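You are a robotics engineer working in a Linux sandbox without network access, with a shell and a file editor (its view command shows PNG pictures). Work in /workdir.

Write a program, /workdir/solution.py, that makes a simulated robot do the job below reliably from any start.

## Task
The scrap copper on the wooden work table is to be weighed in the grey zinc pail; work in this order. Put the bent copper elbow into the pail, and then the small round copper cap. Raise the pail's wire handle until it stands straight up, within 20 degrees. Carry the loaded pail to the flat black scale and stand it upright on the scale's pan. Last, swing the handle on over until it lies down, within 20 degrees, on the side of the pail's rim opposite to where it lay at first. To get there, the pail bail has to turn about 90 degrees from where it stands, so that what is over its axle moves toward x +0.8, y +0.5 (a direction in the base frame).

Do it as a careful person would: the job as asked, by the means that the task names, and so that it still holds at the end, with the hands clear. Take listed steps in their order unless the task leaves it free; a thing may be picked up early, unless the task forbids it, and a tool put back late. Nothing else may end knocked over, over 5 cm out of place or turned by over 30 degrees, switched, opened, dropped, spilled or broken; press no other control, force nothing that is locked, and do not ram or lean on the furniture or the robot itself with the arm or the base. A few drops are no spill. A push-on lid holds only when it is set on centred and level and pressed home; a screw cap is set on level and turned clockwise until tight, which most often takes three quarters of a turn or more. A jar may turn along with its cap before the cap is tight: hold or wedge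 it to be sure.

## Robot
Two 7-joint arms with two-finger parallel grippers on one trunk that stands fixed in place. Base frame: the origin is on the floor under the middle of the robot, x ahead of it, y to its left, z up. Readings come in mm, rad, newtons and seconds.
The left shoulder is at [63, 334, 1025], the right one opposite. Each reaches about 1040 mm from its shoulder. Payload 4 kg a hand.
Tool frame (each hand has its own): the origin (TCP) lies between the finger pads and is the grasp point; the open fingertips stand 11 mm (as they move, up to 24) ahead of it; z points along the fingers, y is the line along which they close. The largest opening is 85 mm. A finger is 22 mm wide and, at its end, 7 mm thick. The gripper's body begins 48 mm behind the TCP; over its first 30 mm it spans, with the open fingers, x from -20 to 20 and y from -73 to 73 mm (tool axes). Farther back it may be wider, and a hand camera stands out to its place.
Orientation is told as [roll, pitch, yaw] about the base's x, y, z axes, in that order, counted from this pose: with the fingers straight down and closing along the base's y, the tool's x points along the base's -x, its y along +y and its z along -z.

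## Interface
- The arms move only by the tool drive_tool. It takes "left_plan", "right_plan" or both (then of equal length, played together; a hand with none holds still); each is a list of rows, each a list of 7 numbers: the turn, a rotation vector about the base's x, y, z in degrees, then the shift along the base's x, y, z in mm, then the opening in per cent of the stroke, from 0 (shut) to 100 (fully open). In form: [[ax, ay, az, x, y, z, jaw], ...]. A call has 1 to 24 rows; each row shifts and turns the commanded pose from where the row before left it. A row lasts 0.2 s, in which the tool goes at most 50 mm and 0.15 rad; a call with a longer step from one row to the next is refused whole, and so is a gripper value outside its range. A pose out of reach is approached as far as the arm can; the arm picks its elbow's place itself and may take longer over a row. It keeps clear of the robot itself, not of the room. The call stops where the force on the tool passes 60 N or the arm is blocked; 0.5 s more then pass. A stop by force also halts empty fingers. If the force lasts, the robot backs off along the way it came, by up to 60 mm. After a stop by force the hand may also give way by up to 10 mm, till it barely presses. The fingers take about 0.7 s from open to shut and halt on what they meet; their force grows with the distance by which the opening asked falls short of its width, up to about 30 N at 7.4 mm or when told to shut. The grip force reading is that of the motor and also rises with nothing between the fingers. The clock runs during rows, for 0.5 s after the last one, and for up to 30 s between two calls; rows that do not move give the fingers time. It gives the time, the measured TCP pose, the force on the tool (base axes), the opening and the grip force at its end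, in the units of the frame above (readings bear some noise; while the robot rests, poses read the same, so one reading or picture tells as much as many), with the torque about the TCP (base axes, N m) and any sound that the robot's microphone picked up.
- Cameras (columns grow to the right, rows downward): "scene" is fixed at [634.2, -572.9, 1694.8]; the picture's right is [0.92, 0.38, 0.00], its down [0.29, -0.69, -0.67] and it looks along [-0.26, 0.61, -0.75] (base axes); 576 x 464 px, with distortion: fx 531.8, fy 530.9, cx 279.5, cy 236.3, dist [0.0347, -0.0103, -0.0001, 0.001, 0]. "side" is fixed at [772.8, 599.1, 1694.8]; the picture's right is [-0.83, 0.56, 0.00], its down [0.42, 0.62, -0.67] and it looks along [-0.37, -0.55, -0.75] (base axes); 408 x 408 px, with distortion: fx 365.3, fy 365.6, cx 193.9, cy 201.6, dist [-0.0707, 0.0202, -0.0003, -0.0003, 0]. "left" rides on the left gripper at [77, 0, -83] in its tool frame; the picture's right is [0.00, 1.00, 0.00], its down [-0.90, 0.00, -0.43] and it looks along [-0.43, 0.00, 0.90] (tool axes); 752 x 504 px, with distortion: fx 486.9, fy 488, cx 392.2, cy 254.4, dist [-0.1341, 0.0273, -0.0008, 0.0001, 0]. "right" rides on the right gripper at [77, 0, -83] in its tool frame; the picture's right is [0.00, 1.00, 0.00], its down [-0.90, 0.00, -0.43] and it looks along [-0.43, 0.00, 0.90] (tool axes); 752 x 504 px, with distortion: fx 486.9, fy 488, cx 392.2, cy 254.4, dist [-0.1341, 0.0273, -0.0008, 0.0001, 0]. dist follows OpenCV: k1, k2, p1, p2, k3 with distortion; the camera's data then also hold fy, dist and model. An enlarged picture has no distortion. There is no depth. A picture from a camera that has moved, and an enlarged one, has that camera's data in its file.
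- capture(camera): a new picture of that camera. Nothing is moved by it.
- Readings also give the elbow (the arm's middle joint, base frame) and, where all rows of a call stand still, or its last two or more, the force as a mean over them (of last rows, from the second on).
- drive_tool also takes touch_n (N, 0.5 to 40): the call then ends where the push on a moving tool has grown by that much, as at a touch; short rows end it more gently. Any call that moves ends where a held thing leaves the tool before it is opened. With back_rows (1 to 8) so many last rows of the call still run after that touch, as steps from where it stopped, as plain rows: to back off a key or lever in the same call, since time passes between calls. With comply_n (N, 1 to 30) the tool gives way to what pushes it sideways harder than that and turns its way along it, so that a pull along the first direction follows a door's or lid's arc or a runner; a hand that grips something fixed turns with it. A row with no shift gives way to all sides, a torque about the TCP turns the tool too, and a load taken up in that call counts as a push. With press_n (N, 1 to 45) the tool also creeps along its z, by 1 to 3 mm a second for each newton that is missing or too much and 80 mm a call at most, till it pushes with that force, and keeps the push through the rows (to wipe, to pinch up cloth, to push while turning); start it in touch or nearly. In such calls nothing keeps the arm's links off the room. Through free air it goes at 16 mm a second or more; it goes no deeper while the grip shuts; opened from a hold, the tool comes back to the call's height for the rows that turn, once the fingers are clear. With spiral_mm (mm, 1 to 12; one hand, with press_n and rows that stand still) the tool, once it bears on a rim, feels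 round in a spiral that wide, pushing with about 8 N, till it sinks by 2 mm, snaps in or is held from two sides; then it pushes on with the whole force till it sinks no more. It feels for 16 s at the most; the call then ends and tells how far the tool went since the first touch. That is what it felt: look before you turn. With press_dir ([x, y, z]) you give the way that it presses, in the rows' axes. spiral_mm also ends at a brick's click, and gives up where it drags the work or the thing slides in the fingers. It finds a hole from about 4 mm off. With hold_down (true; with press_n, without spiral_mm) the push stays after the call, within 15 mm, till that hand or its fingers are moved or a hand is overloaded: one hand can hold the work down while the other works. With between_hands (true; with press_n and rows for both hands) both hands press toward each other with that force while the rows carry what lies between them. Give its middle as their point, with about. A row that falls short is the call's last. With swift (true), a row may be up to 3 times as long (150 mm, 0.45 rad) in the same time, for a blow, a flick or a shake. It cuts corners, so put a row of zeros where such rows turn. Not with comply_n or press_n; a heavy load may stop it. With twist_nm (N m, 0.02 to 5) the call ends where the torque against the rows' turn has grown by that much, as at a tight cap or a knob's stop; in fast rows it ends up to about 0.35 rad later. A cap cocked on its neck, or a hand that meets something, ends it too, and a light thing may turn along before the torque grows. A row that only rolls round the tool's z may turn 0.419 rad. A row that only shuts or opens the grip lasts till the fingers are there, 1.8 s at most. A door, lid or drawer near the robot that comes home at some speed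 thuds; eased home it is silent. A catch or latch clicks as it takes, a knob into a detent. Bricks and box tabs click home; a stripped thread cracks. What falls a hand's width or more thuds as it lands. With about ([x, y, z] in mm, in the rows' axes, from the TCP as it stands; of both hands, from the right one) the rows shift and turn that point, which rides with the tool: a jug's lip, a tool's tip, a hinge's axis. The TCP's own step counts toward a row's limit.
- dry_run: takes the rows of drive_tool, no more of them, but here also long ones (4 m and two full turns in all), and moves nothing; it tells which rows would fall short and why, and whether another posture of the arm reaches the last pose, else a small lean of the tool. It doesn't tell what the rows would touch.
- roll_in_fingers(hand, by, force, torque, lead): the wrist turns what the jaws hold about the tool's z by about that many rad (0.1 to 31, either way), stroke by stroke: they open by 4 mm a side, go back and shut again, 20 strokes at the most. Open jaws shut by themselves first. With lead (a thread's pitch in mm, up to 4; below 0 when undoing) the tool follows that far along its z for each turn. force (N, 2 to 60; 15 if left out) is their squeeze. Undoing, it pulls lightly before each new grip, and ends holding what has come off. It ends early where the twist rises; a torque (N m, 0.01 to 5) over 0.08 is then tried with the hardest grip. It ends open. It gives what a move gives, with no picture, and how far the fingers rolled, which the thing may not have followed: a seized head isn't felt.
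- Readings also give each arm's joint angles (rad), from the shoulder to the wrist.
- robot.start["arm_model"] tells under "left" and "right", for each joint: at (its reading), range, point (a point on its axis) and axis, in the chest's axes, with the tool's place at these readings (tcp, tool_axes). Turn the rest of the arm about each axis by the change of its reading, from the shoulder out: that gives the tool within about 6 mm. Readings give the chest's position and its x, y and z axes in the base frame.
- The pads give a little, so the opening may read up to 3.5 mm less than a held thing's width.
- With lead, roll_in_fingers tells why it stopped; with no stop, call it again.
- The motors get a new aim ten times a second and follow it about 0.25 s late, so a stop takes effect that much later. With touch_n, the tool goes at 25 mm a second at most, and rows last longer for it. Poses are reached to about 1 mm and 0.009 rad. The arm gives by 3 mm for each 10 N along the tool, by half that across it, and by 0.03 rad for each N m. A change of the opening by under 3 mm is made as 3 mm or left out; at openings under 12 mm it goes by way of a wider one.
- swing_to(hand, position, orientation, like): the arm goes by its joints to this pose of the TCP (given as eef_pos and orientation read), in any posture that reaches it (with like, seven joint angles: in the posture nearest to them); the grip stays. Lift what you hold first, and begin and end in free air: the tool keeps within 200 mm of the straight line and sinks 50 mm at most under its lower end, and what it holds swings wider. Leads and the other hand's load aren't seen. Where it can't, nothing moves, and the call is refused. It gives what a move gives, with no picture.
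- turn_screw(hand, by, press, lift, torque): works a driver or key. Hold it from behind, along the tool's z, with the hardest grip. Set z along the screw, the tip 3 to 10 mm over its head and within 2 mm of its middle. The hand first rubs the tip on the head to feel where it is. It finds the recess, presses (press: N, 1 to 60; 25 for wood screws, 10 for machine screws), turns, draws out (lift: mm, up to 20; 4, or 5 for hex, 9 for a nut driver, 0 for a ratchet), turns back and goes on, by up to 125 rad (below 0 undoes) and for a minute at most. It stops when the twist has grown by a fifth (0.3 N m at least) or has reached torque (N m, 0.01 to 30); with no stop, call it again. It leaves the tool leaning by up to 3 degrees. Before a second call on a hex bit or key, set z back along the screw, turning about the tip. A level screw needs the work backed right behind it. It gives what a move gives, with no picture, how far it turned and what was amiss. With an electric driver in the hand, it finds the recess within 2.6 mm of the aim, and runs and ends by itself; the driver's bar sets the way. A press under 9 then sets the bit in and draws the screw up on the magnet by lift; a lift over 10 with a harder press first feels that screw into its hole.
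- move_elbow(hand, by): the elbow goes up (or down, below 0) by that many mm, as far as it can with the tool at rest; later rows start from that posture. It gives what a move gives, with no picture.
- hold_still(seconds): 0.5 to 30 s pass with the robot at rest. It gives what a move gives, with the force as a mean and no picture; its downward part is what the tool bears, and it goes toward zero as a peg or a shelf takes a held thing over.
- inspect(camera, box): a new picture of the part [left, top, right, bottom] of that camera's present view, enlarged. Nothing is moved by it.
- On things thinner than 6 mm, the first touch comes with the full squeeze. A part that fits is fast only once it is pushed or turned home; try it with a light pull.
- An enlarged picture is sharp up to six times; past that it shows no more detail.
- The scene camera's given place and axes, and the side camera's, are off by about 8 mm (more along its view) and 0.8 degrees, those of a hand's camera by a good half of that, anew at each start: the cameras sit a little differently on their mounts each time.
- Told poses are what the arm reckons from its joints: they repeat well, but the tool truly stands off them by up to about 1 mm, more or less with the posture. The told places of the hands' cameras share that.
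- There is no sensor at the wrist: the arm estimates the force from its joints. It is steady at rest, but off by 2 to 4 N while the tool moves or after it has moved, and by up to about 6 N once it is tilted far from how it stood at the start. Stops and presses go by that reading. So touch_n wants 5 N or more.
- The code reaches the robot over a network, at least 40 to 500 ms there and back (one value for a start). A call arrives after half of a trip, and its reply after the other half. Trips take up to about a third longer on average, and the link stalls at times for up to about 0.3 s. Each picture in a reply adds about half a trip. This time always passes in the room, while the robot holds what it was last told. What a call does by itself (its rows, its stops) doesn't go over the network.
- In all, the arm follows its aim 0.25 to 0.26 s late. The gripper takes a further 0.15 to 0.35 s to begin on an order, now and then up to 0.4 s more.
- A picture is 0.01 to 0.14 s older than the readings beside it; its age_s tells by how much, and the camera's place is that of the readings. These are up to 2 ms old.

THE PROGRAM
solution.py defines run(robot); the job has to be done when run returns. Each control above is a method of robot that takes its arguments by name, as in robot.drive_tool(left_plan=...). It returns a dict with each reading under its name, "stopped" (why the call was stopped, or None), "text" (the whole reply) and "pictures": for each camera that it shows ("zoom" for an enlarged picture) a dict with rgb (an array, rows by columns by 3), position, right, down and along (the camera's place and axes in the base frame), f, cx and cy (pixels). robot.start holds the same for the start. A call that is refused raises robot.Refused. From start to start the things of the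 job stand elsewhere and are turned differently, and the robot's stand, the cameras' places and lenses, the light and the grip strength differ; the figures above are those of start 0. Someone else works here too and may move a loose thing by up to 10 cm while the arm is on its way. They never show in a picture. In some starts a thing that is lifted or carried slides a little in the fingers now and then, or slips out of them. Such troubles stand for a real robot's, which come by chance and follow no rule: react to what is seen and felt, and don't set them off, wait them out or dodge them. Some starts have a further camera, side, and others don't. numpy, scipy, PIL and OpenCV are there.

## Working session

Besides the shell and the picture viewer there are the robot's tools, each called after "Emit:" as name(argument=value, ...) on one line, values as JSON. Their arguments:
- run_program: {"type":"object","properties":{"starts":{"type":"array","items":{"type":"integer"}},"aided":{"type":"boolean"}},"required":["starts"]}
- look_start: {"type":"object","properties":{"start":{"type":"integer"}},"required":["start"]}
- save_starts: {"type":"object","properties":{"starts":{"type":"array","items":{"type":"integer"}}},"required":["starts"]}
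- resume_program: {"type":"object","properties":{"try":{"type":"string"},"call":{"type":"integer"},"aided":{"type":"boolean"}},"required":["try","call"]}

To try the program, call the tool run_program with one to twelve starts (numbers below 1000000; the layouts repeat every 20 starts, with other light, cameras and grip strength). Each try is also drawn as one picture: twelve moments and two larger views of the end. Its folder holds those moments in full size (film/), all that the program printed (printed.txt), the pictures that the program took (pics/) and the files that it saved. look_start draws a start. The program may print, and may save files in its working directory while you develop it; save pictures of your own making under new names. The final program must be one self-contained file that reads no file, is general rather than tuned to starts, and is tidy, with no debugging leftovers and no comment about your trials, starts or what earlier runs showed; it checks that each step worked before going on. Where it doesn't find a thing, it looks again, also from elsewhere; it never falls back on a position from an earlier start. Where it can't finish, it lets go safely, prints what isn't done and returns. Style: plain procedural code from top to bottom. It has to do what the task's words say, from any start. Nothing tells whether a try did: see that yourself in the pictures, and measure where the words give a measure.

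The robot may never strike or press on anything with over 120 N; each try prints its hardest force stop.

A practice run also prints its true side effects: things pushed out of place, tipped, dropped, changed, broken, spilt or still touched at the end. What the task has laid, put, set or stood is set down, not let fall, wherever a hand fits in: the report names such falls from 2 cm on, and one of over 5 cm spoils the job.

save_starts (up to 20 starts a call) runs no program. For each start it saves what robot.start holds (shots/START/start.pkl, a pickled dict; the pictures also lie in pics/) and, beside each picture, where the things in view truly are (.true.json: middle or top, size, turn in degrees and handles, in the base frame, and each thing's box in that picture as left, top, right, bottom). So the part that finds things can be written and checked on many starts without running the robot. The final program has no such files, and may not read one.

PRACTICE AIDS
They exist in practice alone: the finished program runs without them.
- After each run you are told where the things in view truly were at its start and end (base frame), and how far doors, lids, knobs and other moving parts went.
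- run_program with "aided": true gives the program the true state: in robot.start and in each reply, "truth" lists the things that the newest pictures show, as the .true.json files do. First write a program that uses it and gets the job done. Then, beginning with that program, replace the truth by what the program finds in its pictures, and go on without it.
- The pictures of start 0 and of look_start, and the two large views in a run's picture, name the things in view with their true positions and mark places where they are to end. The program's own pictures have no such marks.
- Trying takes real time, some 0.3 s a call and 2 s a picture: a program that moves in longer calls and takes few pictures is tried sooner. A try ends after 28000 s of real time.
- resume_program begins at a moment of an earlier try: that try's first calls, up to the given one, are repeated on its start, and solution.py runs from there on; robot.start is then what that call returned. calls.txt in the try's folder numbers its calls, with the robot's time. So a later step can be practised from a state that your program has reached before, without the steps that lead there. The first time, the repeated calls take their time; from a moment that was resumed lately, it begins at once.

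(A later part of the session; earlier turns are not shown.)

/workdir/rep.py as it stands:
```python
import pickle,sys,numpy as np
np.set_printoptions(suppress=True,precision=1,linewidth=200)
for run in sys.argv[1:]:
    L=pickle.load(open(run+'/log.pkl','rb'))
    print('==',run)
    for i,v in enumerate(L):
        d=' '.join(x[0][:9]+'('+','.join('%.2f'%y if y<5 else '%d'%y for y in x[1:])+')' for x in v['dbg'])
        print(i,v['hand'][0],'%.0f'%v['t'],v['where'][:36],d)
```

Emit:
run_program(starts=[2,3,4,5,6,7], aided=true)

```text
start 2: the program ran to its end; ended at 201 s after 100 calls; force stops 0; side effects: none; picture: runs/016_start2/film.png
truly, at the start (base frame, mm): copper elbow middle [465.0, 161.0, 869.0], turned 161.0 degrees; zinc pail middle [579.0, -203.0, 930.0], turned 7.0 degrees; pipe cap middle [452.0, 230.0, 867.0], turned 65.0 degrees; pail bail middle [572.0, -143.0, 986.0], turned to -0.0 degrees (shut 0.0, open 180.0); kitchen scale pan top [638.0, 20.0, 878.0], turned -90.0 degrees; kitchen scale tare button middle [534.0, -35.0, 879.0], slid to -0.0 (shut 0.0, open 2.0); thread tape middle [510.0, 330.0, 867.0], turned 6.0 degrees; kitchen scale middle [620.0, 20.0, 869.0], turned -90.0 degrees; spin button middle [631.0, 380.0, 948.0], slid to -0.0 (shut 0.0, open 3.0)
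truly, at the end (base frame, mm): copper elbow middle [651.0, 49.0, 891.0], turned -116.0 degrees; zinc pail middle [640.0, 18.0, 948.0], turned 7.0 degrees; pipe cap middle [662.0, -5.0, 889.0], turned 34.0 degrees; pail bail middle [647.0, -42.0, 1004.0], turned to 180.0 degrees (shut 0.0, open 180.0); spin dryer lid middle [780.0, 420.0, 1207.0], turned to -0.0 degrees (shut 0.0, open 95.0); filter flush valve middle [826.0, -204.0, 1210.0], turned to 0.0 degrees (shut 0.0, open 90.0); spin button middle [631.0, 380.0, 948.0], slid to -0.0 (shut 0.0, open 3.0)
truly, parts that move: pail bail turns from 0 (shut) to 180 (open) degrees: -0 at the start, -0 to 180 on the way, 180 at the end; kitchen scale tare button slides from 0 (shut) to 2 (open) mm: -0 at the start, -0 to -0 on the way, -0 at the end; spin button slides from 0 (shut) to 3 (open) mm: -0 at the start, -0 to -0 on the way, -0 at the end; spin dryer lid turns from 0 (shut) to 95 (open) degrees: -0 at the start, -0 to -0 on the way, -0 at the end; filter flush valve turns from 0 (shut) to 90 (open) degrees: 0 at the start, 0 to 0 on the way, 0 at the end; tester switch slides from 0 (shut) to 12 (open) mm: 0 at the start, 0 to 0 on the way, 0 at the end; pump motor fan turns from 0 (shut) to 360 (open) degrees: 0 at the start, 0 to 0 on the way, 0 at the end; main water valve turns from 0 (shut) to 90 (open) degrees: 90 at the start, 90 to 90 on the way, 90 at the end
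Done: the copper is in the pail on the scale, with the handle laid over.
26 views

start 3: the program ran to its end; ended at 210 s after 106 calls; force stops 0; side effects: none; picture: runs/016_start3/film.png
truly, at the start (base frame, mm): copper elbow middle [477.0, 265.0, 869.0], turned -159.0 degrees; zinc pail middle [698.0, -140.0, 930.0], turned -80.0 degrees; pipe cap middle [458.0, 131.0, 867.0], turned 58.0 degrees; pail bail middle [758.0, -130.0, 986.0], turned to -0.0 degrees (shut 0.0, open 180.0); kitchen scale pan top [638.0, 70.0, 878.0], turned -90.0 degrees; kitchen scale tare button middle [534.0, 15.0, 879.0], slid to -0.0 (shut 0.0, open 2.0); kitchen scale middle [620.0, 70.0, 869.0], turned -90.0 degrees
truly, at the end (base frame, mm): copper elbow middle [650.0, 96.0, 891.0], turned -102.0 degrees; zinc pail middle [642.0, 65.0, 948.0], turned -79.0 degrees; pipe cap middle [669.0, 55.0, 889.0], turned 11.0 degrees; pail bail middle [582.0, 54.0, 1004.0], turned to 180.0 degrees (shut 0.0, open 180.0); kitchen scale pan top [638.0, 70.0, 878.0], turned -90.0 degrees; spin dryer lid middle [780.0, 470.0, 1207.0], turned to -0.0 degrees (shut 0.0, open 95.0); main water valve middle [826.0, -350.0, 1160.0], turned to 90.0 degrees (shut 0.0, open 90.0); filter flush valve middle [826.0, -154.0, 1210.0], turned to 0.0 degrees (shut 0.0, open 90.0); spin button middle [631.0, 430.0, 948.0], slid to -0.0 (shut 0.0, open 3.0)
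truly, parts that move: pail bail turns from 0 (shut) to 180 (open) degrees: -0 at the start, -0 to 180 on the way, 180 at the end; kitchen scale tare button slides from 0 (shut) to 2 (open) mm: -0 at the start, -0 to -0 on the way, -0 at the end; spin dryer lid turns from 0 (shut) to 95 (open) degrees: -0 at the start, -0 to -0 on the way, -0 at the end; spin button slides from 0 (shut) to 3 (open) mm: -0 at the start, -0 to -0 on the way, -0 at the end; filter flush valve turns from 0 (shut) to 90 (open) degrees: 0 at the start, 0 to 0 on the way, 0 at the end; main water valve turns from 0 (shut) to 90 (open) degrees: 90 at the start, 90 to 90 on the way, 90 at the end; tester switch slides from 0 (shut) to 12 (open) mm: 0 at the start, 0 to 0 on the way, 0 at the end; pump motor fan turns from 0 (shut) to 360 (open) degrees: 0 at the start, 0 to 0 on the way, 0 at the end
Done: the copper is in the pail on the scale, with the handle laid over.
26 views

start 4: the program ran to its end; ended at 214 s after 107 calls; force stops 0; side effects: none; picture: runs/016_start4/film.png
truly, at the start (base frame, mm): copper elbow middle [463.0, 395.0, 869.0], turned -3.0 degrees; zinc pail middle [685.0, -200.0, 930.0], turned 120.0 degrees; pipe cap middle [461.0, 281.0, 867.0], turned -67.0 degrees; pail bail middle [632.0, -231.0, 986.0], turned to -0.0 degrees (shut 0.0, open 180.0); kitchen scale pan top [638.0, 20.0, 878.0], turned -90.0 degrees; kitchen scale tare button middle [534.0, -35.0, 879.0], slid to -0.0 (shut 0.0, open 2.0); thread tape middle [510.0, 330.0, 867.0], turned 6.0 degrees
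truly, at the end (base frame, mm): copper elbow middle [646.0, 51.0, 891.0], turned -16.0 degrees; zinc pail middle [636.0, 16.0, 948.0], turned 120.0 degrees; pipe cap middle [658.0, -9.0, 889.0], turned -149.0 degrees; pail bail middle [689.0, 47.0, 1004.0], turned to 180.0 degrees (shut 0.0, open 180.0); kitchen scale pan top [638.0, 20.0, 878.0], turned -90.0 degrees; spin dryer lid middle [780.0, 420.0, 1207.0], turned to -0.0 degrees (shut 0.0, open 95.0); main water valve middle [826.0, -400.0, 1160.0], turned to 90.0 degrees (shut 0.0, open 90.0); filter flush valve middle [826.0, -204.0, 1210.0], turned to 0.0 degrees (shut 0.0, open 90.0); elbows drawer middle [914.0, 382.0, 1543.0], slid to 0.0 (shut 0.0, open 110.0); caps drawer middle [914.0, 257.0, 1543.0], slid to -0.0 (shut 0.0, open 110.0); spin button middle [631.0, 380.0, 948.0], slid to -0.0 (shut 0.0, open 3.0); washers drawer middle [914.0, 507.0, 1543.0], slid to -0.0 (shut 0.0, open 110.0)
truly, parts that move: pail bail turns from 0 (shut) to 180 (open) degrees: -0 at the start, -0 to 180 on the way, 180 at the end; kitchen scale tare button slides from 0 (shut) to 2 (open) mm: -0 at the start, -0 to -0 on the way, -0 at the end; spin dryer lid turns from 0 (shut) to 95 (open) degrees: -0 at the start, -0 to -0 on the way, -0 at the end; spin button slides from 0 (shut) to 3 (open) mm: -0 at the start, -0 to -0 on the way, -0 at the end; elbows drawer slides from 0 (shut) to 110 (open) mm: 0 at the start, 0 to 0 on the way, 0 at the end; caps drawer slides from 0 (shut) to 110 (open) mm: -0 at the start, -0 to -0 on the way, -0 at the end; washers drawer slides from 0 (shut) to 110 (open) mm: -0 at the start, -0 to -0 on the way, -0 at the end; filter flush valve turns from 0 (shut) to 90 (open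) degrees: 0 at the start, 0 to 0 on the way, 0 at the end
Done: the copper is in the pail on the scale, with the handle laid over.
28 views

start 5: the program ran to its end; ended at 192 s after 102 calls; force stops 0; side effects: none; picture: runs/016_start5/film.png
truly, at the start (base frame, mm): copper elbow middle [473.0, -80.0, 869.0], turned -62.0 degrees; zinc pail middle [636.0, -243.0, 930.0], turned -95.0 degrees; pipe cap middle [566.0, 325.0, 867.0], turned -106.0 degrees; pail bail middle [697.0, -248.0, 986.0], turned to -0.0 degrees (shut 0.0, open 180.0); kitchen scale pan top [638.0, -30.0, 878.0], turned -90.0 degrees; kitchen scale tare button middle [534.0, -85.0, 879.0], slid to -0.0 (shut 0.0, open 2.0)
truly, at the end (base frame, mm): copper elbow middle [652.0, -4.0, 891.0], turned -18.0 degrees; zinc pail middle [639.0, -33.0, 948.0], turned -96.0 degrees; pipe cap middle [656.0, -56.0, 889.0], turned 161.0 degrees; pail bail middle [579.0, -27.0, 1004.0], turned to 180.0 degrees (shut 0.0, open 180.0); kitchen scale pan top [638.0, -30.0, 878.0], turned -90.0 degrees; spin dryer lid middle [780.0, 370.0, 1207.0], turned to -0.0 degrees (shut 0.0, open 95.0); filter flush valve middle [826.0, -254.0, 1210.0], turned to 0.0 degrees (shut 0.0, open 90.0); main water valve middle [826.0, -450.0, 1160.0], turned to 90.0 degrees (shut 0.0, open 90.0); spin button middle [631.0, 330.0, 948.0], slid to -0.0 (shut 0.0, open 3.0)
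truly, parts that move: pail bail turns from 0 (shut) to 180 (open) degrees: -0 at the start, -0 to 180 on the way, 180 at the end; kitchen scale tare button slides from 0 (shut) to 2 (open) mm: -0 at the start, -0 to -0 on the way, -0 at the end; spin dryer lid turns from 0 (shut) to 95 (open) degrees: -0 at the start, -0 to -0 on the way, -0 at the end; spin button slides from 0 (shut) to 3 (open) mm: -0 at the start, -0 to -0 on the way, -0 at the end; filter flush valve turns from 0 (shut) to 90 (open) degrees: 0 at the start, 0 to 0 on the way, 0 at the end; main water valve turns from 0 (shut) to 90 (open) degrees: 90 at the start, 90 to 90 on the way, 90 at the end; tester switch slides from 0 (shut) to 12 (open) mm: 0 at the start, 0 to 0 on the way, 0 at the end; pump motor fan turns from 0 (shut) to 360 (open) degrees: 0 at the start, 0 to 0 on the way, 0 at the end
Done: the copper is in the pail on the scale, with the handle laid over.
29 views

start 6: the program ran to its end; ended at 222 s after 103 calls; force stops 0; side effects: none; picture: runs/016_start6/film.png
truly, at the start (base frame, mm): copper elbow middle [472.0, 399.0, 869.0], turned -61.0 degrees; zinc pail middle [631.0, -257.0, 930.0], turned -71.0 degrees; pipe cap middle [598.0, 162.0, 867.0], turned -92.0 degrees; pail bail middle [688.0, -237.0, 986.0], turned to -0.0 degrees (shut 0.0, open 180.0); kitchen scale pan top [638.0, 20.0, 878.0], turned -90.0 degrees; kitchen scale tare button middle [534.0, -35.0, 879.0], slid to -0.0 (shut 0.0, open 2.0); kitchen scale middle [620.0, 20.0, 869.0], turned -90.0 degrees; thread tape middle [510.0, 330.0, 867.0], turned 6.0 degrees
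truly, at the end (base frame, mm): copper elbow middle [649.0, 51.0, 891.0], turned -10.0 degrees; zinc pail middle [641.0, 20.0, 948.0], turned -69.0 degrees; pipe cap middle [660.0, -4.0, 889.0], turned -173.0 degrees; pail bail middle [584.0, -1.0, 1004.0], turned to 180.0 degrees (shut 0.0, open 180.0); kitchen scale pan top [638.0, 20.0, 878.0], turned -90.0 degrees; spin dryer lid middle [780.0, 420.0, 1207.0], turned to -0.0 degrees (shut 0.0, open 95.0); main water valve middle [826.0, -400.0, 1160.0], turned to 90.0 degrees (shut 0.0, open 90.0); filter flush valve middle [826.0, -204.0, 1210.0], turned to 0.0 degrees (shut 0.0, open 90.0); spin button middle [631.0, 380.0, 948.0], slid to -0.0 (shut 0.0, open 3.0)
truly, parts that move: pail bail turns from 0 (shut) to 180 (open) degrees: -0 at the start, -0 to 180 on the way, 180 at the end; kitchen scale tare button slides from 0 (shut) to 2 (open) mm: -0 at the start, -0 to -0 on the way, -0 at the end; spin dryer lid turns from 0 (shut) to 95 (open) degrees: -0 at the start, -0 to -0 on the way, -0 at the end; spin button slides from 0 (shut) to 3 (open) mm: -0 at the start, -0 to -0 on the way, -0 at the end; filter flush valve turns from 0 (shut) to 90 (open) degrees: 0 at the start, 0 to 0 on the way, 0 at the end; main water valve turns from 0 (shut) to 90 (open) degrees: 90 at the start, 90 to 90 on the way, 90 at the end; pump motor fan turns from 0 (shut) to 360 (open) degrees: 0 at the start, 0 to 0 on the way, 0 at the end; tester switch slides from 0 (shut) to 12 (open) mm: 0 at the start, 0 to 0 on the way, 0 at the end
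Done: the copper is in the pail on the scale, with the handle laid over.
28 views

start 7: the program ran to its end; ended at 203 s after 98 calls; force stops 0; side effects: none; picture: runs/016_start7/film.png
truly, at the start (base frame, mm): copper elbow middle [585.0, 194.0, 869.0], turned 49.0 degrees; zinc pail middle [683.0, -237.0, 930.0], turned 73.0 degrees; pipe cap middle [595.0, 375.0, 867.0], turned -78.0 degrees; pail bail middle [625.0, -219.0, 986.0], turned to -0.0 degrees (shut 0.0, open 180.0); kitchen scale pan top [638.0, 20.0, 878.0], turned -90.0 degrees; kitchen scale tare button middle [534.0, -35.0, 879.0], slid to -0.0 (shut 0.0, open 2.0); kitchen scale middle [620.0, 20.0, 869.0], turned -90.0 degrees; thread tape middle [510.0, 330.0, 867.0], turned 6.0 degrees
truly, at the end (base frame, mm): copper elbow middle [643.0, 32.0, 891.0], turned 57.0 degrees; zinc pail middle [639.0, 17.0, 948.0], turned 72.0 degrees; pipe cap middle [657.0, -6.0, 889.0], turned -175.0 degrees; pail bail middle [697.0, -2.0, 1004.0], turned to 180.0 degrees (shut 0.0, open 180.0); kitchen scale pan top [638.0, 20.0, 878.0], turned -90.0 degrees; spin dryer lid middle [780.0, 420.0, 1207.0], turned to -0.0 degrees (shut 0.0, open 95.0); main water valve middle [826.0, -400.0, 1160.0], turned to 90.0 degrees (shut 0.0, open 90.0); filter flush valve middle [826.0, -204.0, 1210.0], turned to 0.0 degrees (shut 0.0, open 90.0); spin button middle [631.0, 380.0, 948.0], slid to -0.0 (shut 0.0, open 3.0)
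truly, parts that move: pail bail turns from 0 (shut) to 180 (open) degrees: -0 at the start, -0 to 180 on the way, 180 at the end; kitchen scale tare button slides from 0 (shut) to 2 (open) mm: -0 at the start, -0 to -0 on the way, -0 at the end; spin dryer lid turns from 0 (shut) to 95 (open) degrees: -0 at the start, -0 to -0 on the way, -0 at the end; spin button slides from 0 (shut) to 3 (open) mm: -0 at the start, -0 to -0 on the way, -0 at the end; filter flush valve turns from 0 (shut) to 90 (open) degrees: 0 at the start, 0 to 0 on the way, 0 at the end; main water valve turns from 0 (shut) to 90 (open) degrees: 90 at the start, 90 to 90 on the way, 90 at the end; tester switch slides from 0 (shut) to 12 (open) mm: 0 at the start, 0 to 0 on the way, 0 at the end; pump motor fan turns from 0 (shut) to 360 (open) degrees: 0 at the start, 0 to 0 on the way, 0 at the end
move failed in set_down/bring_to_pail right [ 702. -262. 1088.] [ 702. -262. 1094.] None 97.7
Done: the copper is in the pail on the scale, with the handle laid over.
26 views
```

```bash
cd /workdir && python rep.py runs/016_start{4,5,6} | cut -c1-150; cat runs/016_start4/calls.txt | head -50 | cut -c1-160
```

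```text
== runs/016_start4
0 r 15 search/search_pail/study_pail/prepar pail(1.00,1.00,1.00)
1 r 19 watch/study_pail/prepare 
2 r 22 watch/study_pail/prepare pail(1.00,0.87,0.87) bail(69,-17.76) load elbo(353,105)
3 l 26 search/prepare scale(0.58,1.00,0.99)
4 l 26 search/put_in_pail 
5 r 26 search/put_in_pail 
6 l 30 watch/search/put_in_pail 
7 r 38 pick_up/put_in_pail 
8 r 53 pail_shift/bring_to_pail/put_in_pail pail(0.47,1.00,0.47)
9 r 67 watch/study_pail/put_in_pail 
10 r 70 watch/study_pail/put_in_pail pail(1.00,0.91,0.91) bail(60,-12.53) load elbo(683,37) load cap(231,98) load elbo(379,104) load elbo(734,38)
11 l 73 search/put_in_pail 
12 r 79 pick_up/put_in_pail 
13 r 94 pail_shift/bring_to_pail/put_in_pail pail(0.46,0.93,0.42)
14 r 108 watch/study_pail/put_in_pail 
15 r 111 watch/study_pail/put_in_pail pail(1.00,0.95,0.95) bail(64,-13.88) load cap(407,32) load elbo(686,36) load elbo(387,104) load cap(375,32) load
16 r 120 pail_shift/pail_was_moved/swing_bail pail(0.88,0.84,0.73)
17 r 136 watch/study_pail/weigh 
18 r 139 watch/study_pail/weigh pail(1.00,0.83,0.83) bail(-8.35,81) load cap(409,33) load elbo(536,34) load elbo(465,92) load cap(394,31) load elbo(74
19 l 143 search/carry_pail/weigh scale(0.64,1.00,1.00)
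20 l 149 pail_shift/pail_was_moved/carry_pail pail(0.57,0.87,0.50)
21 l 159 stand_on_pan/carry_pail/weigh pail(0.51,0.98,0.50)
22 r 159 stand_on_pan/carry_pail/weigh scale(0.53,0.82,0.98)
23 r 175 watch/study_pail/weigh 
24 r 178 watch/study_pail/weigh pail(1.00,0.89,0.89) bail(0.43,89) load cap(401,31) load elbo(698,37) load cap(176,117) load cap(354,32) load elbo(723
25 l 186 pail_shift/pail_was_moved/swing_bail pail(0.85,0.88,0.75)
26 r 208 watch/study_pail/weigh 
27 r 210 watch/study_pail/weigh pail(1.00,0.91,0.91) bail(25,-14.88) load cap(396,32) load elbo(702,37) load cap(183,116) load cap(367,32) load elbo(7
== runs/016_start5
0 r 19 search/search_pail/study_pail/prepar pail(1.00,0.99,0.99)
1 r 23 watch/study_pail/prepare 
2 r 25 watch/study_pail/prepare pail(1.00,0.99,0.99) bail(31,-8.19) load cap(238,101) load cap(239,111)
3 l 28 search/prepare scale(0.59,0.58,1.05)
4 r 28 search/prepare scale(0.73,1.00,1.11)
5 l 28 search/put_in_pail 
6 r 28 search/put_in_pail 
7 r 36 pick_up/put_in_pail 
8 r 49 pail_shift/bring_to_pail/put_in_pail pail(0.47,1.00,0.47)
9 r 62 watch/study_pail/put_in_pail 
10 r 64 watch/study_pail/put_in_pail pail(1.00,0.97,0.97) bail(29,-6.19) load elbo(686,32) load cap(200,101) load cap(259,110) load elbo(701,32)
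11 l 67 search/put_in_pail 
12 r 72 pick_up/put_in_pail 
13 r 86 pail_shift/bring_to_pail/put_in_pail pail(0.47,0.96,0.46)
14 r 100 watch/study_pail/put_in_pail 
15 r 103 watch/study_pail/put_in_pail pail(1.00,0.99,0.99) bail(31,-7.21) load cap(386,27) load elbo(693,32) load cap(290,102) load cap(243,111) load 
16 r 110 pail_shift/pail_was_moved/swing_bail pail(0.70,0.87,0.61)
17 r 124 watch/study_pail/weigh 
18 r 127 watch/study_pail/weigh pail(1.00,0.99,0.99) bail(-3.99,92) load cap(387,27) load elbo(682,32) load elbo(311,98) load cap(347,28) load elbo(71
19 l 130 search/carry_pail/weigh scale(0.65,0.58,1.04)
20 r 130 search/carry_pail/weigh scale(0.76,1.00,1.11)
21 r 138 pail_shift/pail_was_moved/carry_pail pail(0.75,0.96,0.72)
22 r 148 stand_on_pan/carry_pail/weigh pail(0.57,0.99,0.57)
23 l 148 stand_on_pan/carry_pail/weigh scale(0.51,0.54,1.01)
24 r 157 watch/study_pail/weigh 
25 r 160 watch/study_pail/weigh pail(1.00,0.91,0.91) bail(4.74,95) load cap(386,27) load elbo(690,33) load cap(184,116) load cap(367,28) load elbo(692
26 r 170 pail_shift/pail_was_moved/swing_bail pail(0.82,0.85,0.70)
27 r 185 watch/study_pail/weigh 
28 r 188 watch/study_pail/weigh pail(1.00,0.95,0.95) bail(60,-17.26) load cap(385,27) load elbo(692,33) load cap(362,28) load elbo(698,33)
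== runs/016_start6
0 r 16 search/search_pail/study_pail/prepar pail(1.00,1.00,1.00)
1 r 20 watch/study_pail/prepare 
2 r 24 watch/study_pail/prepare pail(1.00,0.94,0.94) bail(27,-4.11) load elbo(354,102) load elbo(353,96) load cap(157,114)
3 l 27 search/prepare scale(0.74,1.00,1.07)
4 l 27 search/put_in_pail 
5 r 27 search/put_in_pail 
6 l 33 watch/search/put_in_pail 
7 r 41 pick_up/put_in_pail 
8 r 58 pail_shift/bring_to_pail/put_in_pail pail(0.48,1.00,0.48)
9 r 72 watch/study_pail/put_in_pail 
10 r 75 watch/study_pail/put_in_pail pail(1.00,0.96,0.96) bail(28,-4.76) load elbo(659,32) load elbo(731,99) load cap(146,115) load elbo(696,32)
11 l 78 search/put_in_pail 
12 r 84 pick_up/put_in_pail 
13 r 100 pail_shift/bring_to_pail/put_in_pail pail(0.50,0.98,0.49)
14 r 115 watch/study_pail/put_in_pail 
15 r 118 watch/study_pail/put_in_pail pail(1.00,0.95,0.95) bail(28,-5.06) load cap(379,30) load elbo(661,32) load elbo(580,97) load cap(145,115) load 
16 r 127 pail_shift/pail_was_moved/swing_bail pail(0.68,0.57,0.39)
17 r 143 watch/study_pail/weigh 
18 r 147 watch/study_pail/weigh pail(1.00,0.92,0.92) bail(-3.00,94) load cap(381,29) load elbo(637,32) load cap(248,101) load cap(345,30) load elbo(69
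19 l 150 search/carry_pail/weigh scale(0.74,0.96,1.07)
20 r 156 pail_shift/pail_was_moved/carry_pail pail(0.62,0.97,0.60)
21 r 168 stand_on_pan/carry_pail/weigh pail(0.42,0.90,0.38)
22 l 168 stand_on_pan/carry_pail/weigh scale(0.60,0.72,1.05)
23 r 182 watch/study_pail/weigh 
24 r 185 watch/study_pail/weigh pail(1.00,0.93,0.93) bail(2.27,85) load cap(373,29) load elbo(659,33) load cap(348,30) load cap(536,26)
25 r 197 pail_shift/pail_was_moved/swing_bail pail(0.74,0.90,0.67)
26 r 215 watch/study_pail/weigh 
27 r 218 watch/study_pail/weigh pail(1.00,0.94,0.94) bail(61,-18.92) load cap(356,29) load elbo(672,32) load elbo(206,106) load cap(347,30) load elbo(
1 3.6 s drive_tool
2 7.4 s drive_tool
3 11.1 s drive_tool
4 15.0 s drive_tool
5 15.2 s capture
6 15.7 s capture
7 16.1 s capture
8 19.3 s drive_tool
9 19.5 s capture
10 22.3 s drive_tool
11 22.4 s capture
12 25.5 s drive_tool
13 25.7 s capture
14 27.5 s capture
15 27.9 s capture
16 30.2 s drive_tool
17 30.4 s capture
18 32.7 s drive_tool
19 38.4 s drive_tool
20 38.6 s capture
21 40.5 s drive_tool
22 42.4 s drive_tool
23 44.4 s drive_tool
24 45.9 s drive_tool
25 49.6 s drive_tool
26 53.3 s drive_tool
27 53.5 s capture
28 54.5 s drive_tool
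29 57.6 s drive_tool
30 59.2 s drive_tool
31 60.5 s drive_tool
32 63.9 s drive_tool
33 66.6 s drive_tool
34 66.8 s capture
35 69.5 s drive_tool
36 69.7 s capture
37 72.8 s drive_tool
38 73.1 s capture
39 78.7 s drive_tool
40 78.9 s capture
41 81.4 s drive_tool
42 83.2 s drive_tool
43 84.8 s drive_tool
44 86.2 s drive_tool
45 89.9 s drive_tool
46 93.9 s drive_tool
47 94.1 s capture
48 95.1 s drive_tool
49 98.2 s drive_tool
50 100.0 s drive_tool
```

Emit:
run_program(starts=[9,10,11,12,13,14], aided=true)

```text
start 9: the program ran to its end; ended at 197 s after 98 calls; force stops 0; side effects: none; picture: runs/017_start9/film.png
truly, at the start (base frame, mm): copper elbow middle [572.0, 360.0, 869.0], turned 114.0 degrees; zinc pail middle [561.0, -202.0, 930.0], turned -102.0 degrees; pipe cap middle [537.0, 159.0, 867.0], turned 135.0 degrees; pail bail middle [620.0, -215.0, 986.0], turned to -0.0 degrees (shut 0.0, open 180.0); kitchen scale pan top [638.0, 20.0, 878.0], turned -90.0 degrees; kitchen scale tare button middle [534.0, -35.0, 879.0], slid to -0.0 (shut 0.0, open 2.0); kitchen scale middle [620.0, 20.0, 869.0], turned -90.0 degrees; thread tape middle [510.0, 330.0, 867.0], turned 6.0 degrees
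truly, at the end (base frame, mm): copper elbow middle [648.0, 39.0, 891.0], turned 170.0 degrees; zinc pail middle [640.0, 18.0, 948.0], turned -103.0 degrees; pipe cap middle [661.0, -3.0, 889.0], turned 59.0 degrees; pail bail middle [581.0, 31.0, 1004.0], turned to 180.0 degrees (shut 0.0, open 180.0); kitchen scale pan top [638.0, 20.0, 878.0], turned -90.0 degrees; spin dryer lid middle [780.0, 420.0, 1207.0], turned to -0.0 degrees (shut 0.0, open 95.0); main water valve middle [826.0, -400.0, 1160.0], turned to 90.0 degrees (shut 0.0, open 90.0); filter flush valve middle [826.0, -204.0, 1210.0], turned to 0.0 degrees (shut 0.0, open 90.0); spin button middle [631.0, 380.0, 948.0], slid to -0.0 (shut 0.0, open 3.0)
truly, parts that move: pail bail turns from 0 (shut) to 180 (open) degrees: -0 at the start, -0 to 180 on the way, 180 at the end; kitchen scale tare button slides from 0 (shut) to 2 (open) mm: -0 at the start, -0 to -0 on the way, -0 at the end; spin dryer lid turns from 0 (shut) to 95 (open) degrees: -0 at the start, -0 to -0 on the way, -0 at the end; spin button slides from 0 (shut) to 3 (open) mm: -0 at the start, -0 to -0 on the way, -0 at the end; filter flush valve turns from 0 (shut) to 90 (open) degrees: 0 at the start, 0 to 0 on the way, 0 at the end; main water valve turns from 0 (shut) to 90 (open) degrees: 90 at the start, 90 to 90 on the way, 90 at the end; pump motor fan turns from 0 (shut) to 360 (open) degrees: 0 at the start, 0 to 0 on the way, 0 at the end; tester switch slides from 0 (shut) to 12 (open) mm: 0 at the start, 0 to 0 on the way, 0 at the end
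Done: the copper is in the pail on the scale, with the handle laid over.
26 views

start 10: the program ran to its end; ended at 207 s after 98 calls; force stops 0; side effects: none; picture: runs/017_start10/film.png
truly, at the start (base frame, mm): copper elbow middle [478.0, 53.0, 869.0], turned -2.0 degrees; zinc pail middle [688.0, -173.0, 930.0], turned -3.0 degrees; pipe cap middle [600.0, 272.0, 867.0], turned -160.0 degrees; pail bail middle [691.0, -112.0, 986.0], turned to -0.0 degrees (shut 0.0, open 180.0); kitchen scale pan top [638.0, 20.0, 878.0], turned -90.0 degrees; kitchen scale tare button middle [534.0, -35.0, 879.0], slid to -0.0 (shut 0.0, open 2.0); thread tape middle [510.0, 330.0, 867.0], turned 6.0 degrees; kitchen scale middle [620.0, 20.0, 869.0], turned -90.0 degrees; filter flush valve middle [826.0, -204.0, 1210.0], turned to 0.0 degrees (shut 0.0, open 90.0)
truly, at the end (base frame, mm): copper elbow middle [646.0, 45.0, 891.0], turned 72.0 degrees; zinc pail middle [640.0, 20.0, 948.0], turned -3.0 degrees; pipe cap middle [662.0, -1.0, 889.0], turned 104.0 degrees; pail bail middle [637.0, -41.0, 1004.0], turned to 180.0 degrees (shut 0.0, open 180.0); kitchen scale pan top [638.0, 20.0, 878.0], turned -90.0 degrees; spin dryer lid middle [780.0, 420.0, 1207.0], turned to -0.0 degrees (shut 0.0, open 95.0); main water valve middle [826.0, -400.0, 1160.0], turned to 90.0 degrees (shut 0.0, open 90.0); filter flush valve middle [826.0, -204.0, 1210.0], turned to 0.0 degrees (shut 0.0, open 90.0); spin button middle [631.0, 380.0, 948.0], slid to -0.0 (shut 0.0, open 3.0)
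truly, parts that move: pail bail turns from 0 (shut) to 180 (open) degrees: -0 at the start, -0 to 180 on the way, 180 at the end; kitchen scale tare button slides from 0 (shut) to 2 (open) mm: -0 at the start, -0 to -0 on the way, -0 at the end; filter flush valve turns from 0 (shut) to 90 (open) degrees: 0 at the start, 0 to 0 on the way, 0 at the end; spin dryer lid turns from 0 (shut) to 95 (open) degrees: -0 at the start, -0 to -0 on the way, -0 at the end; spin button slides from 0 (shut) to 3 (open) mm: -0 at the start, -0 to -0 on the way, -0 at the end; main water valve turns from 0 (shut) to 90 (open) degrees: 90 at the start, 90 to 90 on the way, 90 at the end; tester switch slides from 0 (shut) to 12 (open) mm: 0 at the start, 0 to 0 on the way, 0 at the end; pump motor fan turns from 0 (shut) to 360 (open) degrees: 0 at the start, 0 to 0 on the way, 0 at the end
Done: the copper is in the pail on the scale, with the handle laid over.
26 views

start 11: the program ran to its end; ended at 211 s after 103 calls; force stops 0; side effects: none; picture: runs/017_start11/film.png
truly, at the start (base frame, mm): copper elbow middle [634.0, 309.0, 869.0], turned -47.0 degrees; zinc pail middle [751.0, -158.0, 930.0], turned -49.0 degrees; pipe cap middle [599.0, 198.0, 867.0], turned -152.0 degrees; pail bail middle [797.0, -118.0, 986.0], turned to -0.0 degrees (shut 0.0, open 180.0); kitchen scale pan top [688.0, 70.0, 878.0], turned -90.0 degrees; kitchen scale tare button middle [584.0, 15.0, 879.0], slid to -0.0 (shut 0.0, open 2.0); kitchen scale middle [670.0, 70.0, 869.0], turned -90.0 degrees
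truly, at the end (base frame, mm): copper elbow middle [708.0, 101.0, 891.0], turned -41.0 degrees; zinc pail middle [690.0, 74.0, 948.0], turned -48.0 degrees; pipe cap middle [724.0, 70.0, 889.0], turned 172.0 degrees; pail bail middle [645.0, 33.0, 1004.0], turned to 180.0 degrees (shut 0.0, open 180.0); kitchen scale pan top [688.0, 70.0, 878.0], turned -90.0 degrees; spin dryer lid middle [830.0, 470.0, 1207.0], turned to -0.0 degrees (shut 0.0, open 95.0); main water valve middle [876.0, -350.0, 1160.0], turned to 90.0 degrees (shut 0.0, open 90.0); filter flush valve middle [876.0, -154.0, 1210.0], turned to 0.0 degrees (shut 0.0, open 90.0)
truly, parts that move: pail bail turns from 0 (shut) to 180 (open) degrees: -0 at the start, -0 to 180 on the way, 180 at the end; kitchen scale tare button slides from 0 (shut) to 2 (open) mm: -0 at the start, -0 to -0 on the way, -0 at the end; spin dryer lid turns from 0 (shut) to 95 (open) degrees: -0 at the start, -0 to -0 on the way, -0 at the end; main water valve turns from 0 (shut) to 90 (open) degrees: 90 at the start, 90 to 90 on the way, 90 at the end; filter flush valve turns from 0 (shut) to 90 (open) degrees: 0 at the start, 0 to 0 on the way, 0 at the end; spin button slides from 0 (shut) to 3 (open) mm: -0 at the start, -0 to -0 on the way, -0 at the end; tester switch slides from 0 (shut) to 12 (open) mm: 0 at the start, 0 to 0 on the way, 0 at the end; pump motor fan turns from 0 (shut) to 360 (open) degrees: 0 at the start, 0 to 0 on the way, 0 at the end
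Done: the copper is in the pail on the scale, with the handle laid over.
26 views

start 12: the program ran to its end; ended at 237 s after 101 calls; force stops 0; side effects: none; picture: runs/017_start12/film.png
truly, at the start (base frame, mm): copper elbow middle [513.0, 259.0, 869.0], turned 118.0 degrees; zinc pail middle [611.0, -220.0, 930.0], turned -21.0 degrees; pipe cap middle [564.0, 244.0, 867.0], turned 119.0 degrees; pail bail middle [633.0, -163.0, 986.0], turned to -0.0 degrees (shut 0.0, open 180.0); kitchen scale pan top [638.0, 20.0, 878.0], turned -90.0 degrees; kitchen scale tare button middle [534.0, -35.0, 879.0], slid to -0.0 (shut 0.0, open 2.0); kitchen scale middle [620.0, 20.0, 869.0], turned -90.0 degrees; thread tape middle [510.0, 330.0, 867.0], turned 6.0 degrees
truly, at the end (base frame, mm): copper elbow middle [653.0, 33.0, 891.0], turned 164.0 degrees; zinc pail middle [641.0, 17.0, 948.0], turned -22.0 degrees; pipe cap middle [660.0, -8.0, 889.0], turned 28.0 degrees; pail bail middle [618.0, -40.0, 1004.0], turned to 180.0 degrees (shut 0.0, open 180.0); kitchen scale pan top [638.0, 20.0, 878.0], turned -90.0 degrees; spin dryer lid middle [780.0, 420.0, 1207.0], turned to -0.0 degrees (shut 0.0, open 95.0); main water valve middle [826.0, -400.0, 1160.0], turned to 90.0 degrees (shut 0.0, open 90.0); filter flush valve middle [826.0, -204.0, 1210.0], turned to 0.0 degrees (shut 0.0, open 90.0); spin button middle [631.0, 380.0, 948.0], slid to -0.0 (shut 0.0, open 3.0)
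truly, parts that move: pail bail turns from 0 (shut) to 180 (open) degrees: -0 at the start, -0 to 180 on the way, 180 at the end; kitchen scale tare button slides from 0 (shut) to 2 (open) mm: -0 at the start, -0 to -0 on the way, -0 at the end; spin dryer lid turns from 0 (shut) to 95 (open) degrees: -0 at the start, -0 to -0 on the way, -0 at the end; spin button slides from 0 (shut) to 3 (open) mm: -0 at the start, -0 to -0 on the way, -0 at the end; filter flush valve turns from 0 (shut) to 90 (open) degrees: 0 at the start, 0 to 0 on the way, 0 at the end; main water valve turns from 0 (shut) to 90 (open) degrees: 90 at the start, 90 to 90 on the way, 90 at the end; pump motor fan turns from 0 (shut) to 360 (open) degrees: 0 at the start, 0 to 0 on the way, 0 at the end; tester switch slides from 0 (shut) to 12 (open) mm: 0 at the start, 0 to 0 on the way, 0 at the end
move failed in lower/stand_on_pan right [ 621.   16. 1112.] [ 621.   17. 1106.] stopped in row 8 (right hand): the force on the tool changed by as much as was asked; the commanded pose now lies on the row's line, as far along as the tool got 179.8
Done: the copper is in the pail on the scale, with the handle laid over.
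26 views

start 13: the program ran to its end; ended at 201 s after 97 calls; force stops 0; side effects: none; picture: runs/017_start13/film.png
truly, at the start (base frame, mm): copper elbow middle [578.0, 233.0, 869.0], turned -16.0 degrees; zinc pail middle [600.0, -187.0, 930.0], turned 88.0 degrees; pipe cap middle [554.0, 138.0, 867.0], turned 174.0 degrees; pail bail middle [539.0, -185.0, 986.0], turned to -0.0 degrees (shut 0.0, open 180.0); kitchen scale pan top [638.0, 20.0, 878.0], turned -90.0 degrees; kitchen scale tare button middle [534.0, -35.0, 879.0], slid to -0.0 (shut 0.0, open 2.0); thread tape middle [510.0, 330.0, 867.0], turned 6.0 degrees; kitchen scale middle [620.0, 20.0, 869.0], turned -90.0 degrees; spin button middle [631.0, 380.0, 948.0], slid to -0.0 (shut 0.0, open 3.0)
truly, at the end (base frame, mm): copper elbow middle [646.0, 55.0, 891.0], turned -11.0 degrees; zinc pail middle [641.0, 22.0, 948.0], turned 86.0 degrees; pipe cap middle [664.0, -1.0, 889.0], turned 79.0 degrees; pail bail middle [701.0, 18.0, 1004.0], turned to 180.0 degrees (shut 0.0, open 180.0); kitchen scale pan top [638.0, 20.0, 878.0], turned -90.0 degrees; spin dryer lid middle [780.0, 420.0, 1207.0], turned to -0.0 degrees (shut 0.0, open 95.0); main water valve middle [826.0, -400.0, 1160.0], turned to 90.0 degrees (shut 0.0, open 90.0); filter flush valve middle [826.0, -204.0, 1210.0], turned to 0.0 degrees (shut 0.0, open 90.0); spin button middle [631.0, 380.0, 948.0], slid to -0.0 (shut 0.0, open 3.0)
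truly, parts that move: pail bail turns from 0 (shut) to 180 (open) degrees: -0 at the start, -0 to 180 on the way, 180 at the end; kitchen scale tare button slides from 0 (shut) to 2 (open) mm: -0 at the start, -0 to -0 on the way, -0 at the end; spin button slides from 0 (shut) to 3 (open) mm: -0 at the start, -0 to -0 on the way, -0 at the end; spin dryer lid turns from 0 (shut) to 95 (open) degrees: -0 at the start, -0 to -0 on the way, -0 at the end; filter flush valve turns from 0 (shut) to 90 (open) degrees: 0 at the start, 0 to 0 on the way, 0 at the end; main water valve turns from 0 (shut) to 90 (open) degrees: 90 at the start, 90 to 90 on the way, 90 at the end; tester switch slides from 0 (shut) to 12 (open) mm: 0 at the start, 0 to 0 on the way, 0 at the end; pump motor fan turns from 0 (shut) to 360 (open) degrees: 0 at the start, 0 to 0 on the way, 0 at the end
Done: the copper is in the pail on the scale, with the handle laid over.
26 views

start 14: the program ran to its end; ended at 233 s after 131 calls; force stops 0; side effects: none; picture: runs/017_start14/film.png
truly, at the start (base frame, mm): copper elbow middle [526.0, 129.0, 869.0], turned 68.0 degrees; zinc pail middle [529.0, -255.0, 930.0], turned -103.0 degrees; pipe cap middle [458.0, 230.0, 867.0], turned -54.0 degrees; pail bail middle [588.0, -268.0, 986.0], turned to -0.0 degrees (shut 0.0, open 180.0); kitchen scale pan top [638.0, -30.0, 878.0], turned -90.0 degrees; kitchen scale tare button middle [534.0, -85.0, 879.0], slid to -0.0 (shut 0.0, open 2.0); thread tape middle [510.0, 280.0, 867.0], turned 6.0 degrees; kitchen scale middle [620.0, -30.0, 869.0], turned -90.0 degrees; spin button middle [631.0, 330.0, 948.0], slid to -0.0 (shut 0.0, open 3.0)
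truly, at the end (base frame, mm): copper elbow middle [646.0, -12.0, 891.0], turned 160.0 degrees; zinc pail middle [639.0, -32.0, 948.0], turned -104.0 degrees; pipe cap middle [668.0, -48.0, 889.0], turned -68.0 degrees; pail bail middle [579.0, -17.0, 1004.0], turned to 180.0 degrees (shut 0.0, open 180.0); kitchen scale pan top [638.0, -30.0, 878.0], turned -90.0 degrees; spin dryer lid middle [780.0, 370.0, 1207.0], turned to -0.0 degrees (shut 0.0, open 95.0); spin button middle [631.0, 330.0, 948.0], slid to -0.0 (shut 0.0, open 3.0)
truly, parts that move: pail bail turns from 0 (shut) to 180 (open) degrees: -0 at the start, -0 to 180 on the way, 180 at the end; kitchen scale tare button slides from 0 (shut) to 2 (open) mm: -0 at the start, -0 to -0 on the way, -0 at the end; spin button slides from 0 (shut) to 3 (open) mm: -0 at the start, -0 to -0 on the way, -0 at the end; spin dryer lid turns from 0 (shut) to 95 (open) degrees: -0 at the start, -0 to -0 on the way, -0 at the end; pump motor fan turns from 0 (shut) to 360 (open) degrees: 0 at the start, 0 to 0 on the way, 0 at the end; tester switch slides from 0 (shut) to 12 (open) mm: 0 at the start, 0 to 0 on the way, 0 at the end; filter flush valve turns from 0 (shut) to 90 (open) degrees: 0 at the start, 0 to 0 on the way, 0 at the end
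move failed in bring_to_pail/put_in_pail right [ 520.  -98. 1020.] [ 557. -272. 1094.] None 83.7
move failed in put_back/bring_to_pail right [ 399.  236. 1072.] [450. 232. 933.] None 87.9
move failed in go/watch right [ 404.  234. 1046.] [ 516. -206. 1201.] None 96.8
move failed in go/watch right [ 404.  234. 1046.] [ 533. -306. 1201.] None 97.6
move failed in go/watch right [ 404.  234. 1046.] [ 526. -256. 1181.] None 98.6
move failed in rest/search right [ 404.  234. 1046.] [ 523. -360. 1371.] None 99.6
Done: the copper is in the pail on the scale, with the handle laid over.
36 views
```

```bash
cd /workdir && python rep.py runs/017_start14 | cut -c1-120 | sed -n 8,26p; ls runs/017_start14 runs/017_start14/film; sed -n 36,70p runs/017_start14/calls.txt
```

```text
6 r 31 pick_up/put_in_pail 
7 r 45 pail_shift/bring_to_pail/put_in_pail pail(0.47,1.00,0.47)
8 r 57 watch/study_pail/put_in_pail 
9 r 60 watch/study_pail/put_in_pail pail(1.00,0.93,0.93) bail(64,-3.21) load cap(120,103) load elbo(727,19) load elbo(40
10 l 66 search/put_in_pail 
11 r 71 pick_up/put_in_pail 
12 r 97 watch/study_pail/put_in_pail 
13 r 98 watch/study_pail/put_in_pail pail(0.04,1.00,0.04)
14 r 99 watch/search/search_pail/study_pail pail(0.33,1.00,0.33)
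15 r 105 search/search_pail/study_pail/put_in pail(1.00,1.00,1.00)
16 r 108 watch/study_pail/put_in_pail 
17 r 110 watch/study_pail/put_in_pail pail(1.00,0.93,0.93) bail(70,-4.73) load cap(144,105) load elbo(733,20) load elbo(
18 l 113 search/put_in_pail 
19 r 118 pick_up/put_in_pail 
20 r 132 pail_shift/bring_to_pail/put_in_pail pail(0.47,1.00,0.47)
21 r 145 watch/study_pail/put_in_pail 
22 r 148 watch/study_pail/put_in_pail pail(1.00,0.96,0.96) bail(68,-0.95) load cap(386,33) load elbo(746,20) load elbo(3
23 r 154 pail_shift/pail_was_moved/swing_bail pail(0.75,1.00,0.75)
24 r 168 watch/study_pail/weigh 
runs/017_start14:
calls.txt
film
film.png
log.pkl
pics
printed.txt
solution.py

runs/017_start14/film:
00_0s.png
01_20s.png
02_33s.png
03_55s.png
04_71s.png
05_90s.png
06_105s.png
07_125s.png
08_150s.png
09_180s.png
10_202s.png
11_233s.png
36 65.7 s capture
37 70.9 s drive_tool
38 71.0 s capture
39 74.0 s drive_tool
40 75.7 s drive_tool
41 77.1 s drive_tool
42 78.4 s drive_tool
43 80.0 s drive_tool
44 83.7 s drive_tool
45 87.9 s drive_tool
46 90.4 s drive_tool
47 91.4 s drive_tool
48 93.1 s drive_tool
49 94.3 s drive_tool
50 95.4 s drive_tool
51 96.8 s drive_tool
52 96.8 s capture
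53 97.6 s drive_tool
54 97.7 s capture
55 98.6 s drive_tool
56 98.7 s capture
57 99.6 s drive_tool
58 104.6 s swing_to
59 104.7 s capture
60 107.6 s drive_tool
61 107.7 s capture
62 110.3 s drive_tool
63 110.3 s capture
64 112.9 s drive_tool
65 112.9 s capture
66 118.0 s drive_tool
67 118.1 s capture
68 121.1 s drive_tool
69 122.8 s drive_tool
70 124.0 s drive_tool
```

View /workdir/runs/017_start14/film.png

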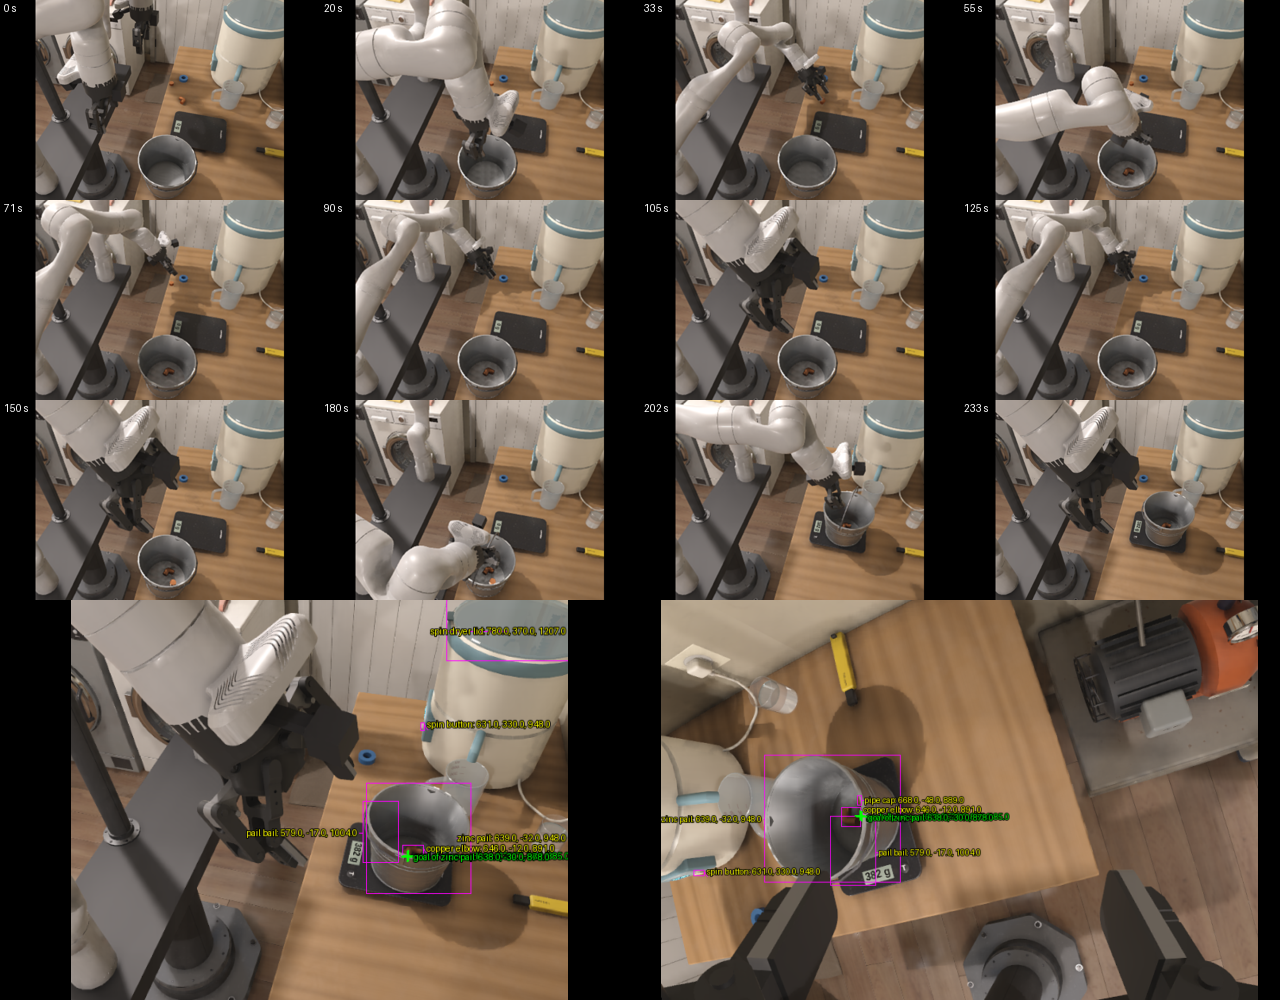

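```bash
cd /workdir && cat > solution.py <<'EOF'
def run(robot):
    print(robot.start["text"])
EOF
```

```text
(no output)
```

Emit:
resume_program(try="runs/017_start14", call=44)

```text
start 14: the program ran to its end; ended at 84 s after 0 calls; force stops 0; side effects: loose cap is still touched; picture: runs/018_start14/film.png
truly, at the start (base frame, mm): copper elbow middle [526.0, 129.0, 869.0], turned 68.0 degrees; zinc pail middle [529.0, -255.0, 930.0], turned -103.0 degrees; pipe cap middle [458.0, 230.0, 867.0], turned -54.0 degrees; pail bail middle [588.0, -268.0, 986.0], turned to -0.0 degrees (shut 0.0, open 180.0); kitchen scale pan top [638.0, -30.0, 878.0], turned -90.0 degrees; kitchen scale tare button middle [534.0, -85.0, 879.0], slid to -0.0 (shut 0.0, open 2.0); thread tape middle [510.0, 280.0, 867.0], turned 6.0 degrees; kitchen scale middle [620.0, -30.0, 869.0], turned -90.0 degrees; spin button middle [631.0, 330.0, 948.0], slid to -0.0 (shut 0.0, open 3.0)
truly, at the end (base frame, mm): copper elbow middle [536.0, -235.0, 873.0], turned 162.0 degrees; zinc pail middle [529.0, -255.0, 930.0], turned -103.0 degrees; pipe cap middle [523.0, -99.0, 998.0], turned -65.0 degrees; pail bail middle [588.0, -268.0, 986.0], turned to -0.0 degrees (shut 0.0, open 180.0); kitchen scale pan top [638.0, -30.0, 878.0], turned -90.0 degrees; kitchen scale tare button middle [534.0, -85.0, 879.0], slid to -0.0 (shut 0.0, open 2.0); kitchen scale middle [620.0, -30.0, 869.0], turned -90.0 degrees; spin dryer lid middle [780.0, 370.0, 1207.0], turned to -0.0 degrees (shut 0.0, open 95.0); drip jug middle [712.0, 157.0, 915.0], turned -160.0 degrees; thread tape middle [510.0, 280.0, 867.0], turned 6.0 degrees; spin button middle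 [631.0, 330.0, 948.0], slid to -0.0 (shut 0.0, open 3.0); water tester middle [923.0, -60.0, 868.0], turned 180.0 degrees
truly, parts that move: pail bail turns from 0 (shut) to 180 (open) degrees: -0 at the start, -0 to -0 on the way, -0 at the end; kitchen scale tare button slides from 0 (shut) to 2 (open) mm: -0 at the start, -0 to -0 on the way, -0 at the end; spin button slides from 0 (shut) to 3 (open) mm: -0 at the start, -0 to -0 on the way, -0 at the end; spin dryer lid turns from 0 (shut) to 95 (open) degrees: -0 at the start, -0 to -0 on the way, -0 at the end; dehumidifier switch turns from 0 (shut) to 50 (open) degrees: -0 at the start, -0 to -0 on the way, -0 at the end; pump motor fan turns from 0 (shut) to 360 (open) degrees: 0 at the start, 0 to 0 on the way, 0 at the end
time: 83.7
left_eef_pos: [532.1, 360.8, 1370.9]
left_orientation: [0.321, 0.442, -2.709]
left_ft_force: [2.1, 0.2, 0.9]
left_ft_torque: [-0.13, 0.42, -0.06]
left_grip_width: 85.2
left_grip_force: 0.0
left_joint angles: [0.07, 0.19, 0.449, 0.709, -0.375, 1.773, -0.176]
left_elbow: [143.0, 329.9, 1436.9]
right_eef_pos: [520.2, -98.0, 1020.3]
right_orientation: [-0.013, 0.558, 2.702]
right_ft_force: [-0.2, 0.4, 0.0]
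right_ft_torque: [0.1, 0.15, 0.09]
right_grip_width: 22.0
right_grip_force: 30.1
right_joint angles: [0.663, 0.365, -0.14, 1.656, 0.682, 1.019, -1.562]
right_elbow: [180.8, -243.1, 1418.1]
right joints allow a turn about the tool's z of: [1.571, -4.887]
chest position: [0.0, -0.3, 1024.9]
chest axes: [[1.0, 0.0, 0.0], [0.0, 1.0, 0.0], [0.0, 0.0, 1.0]]
```

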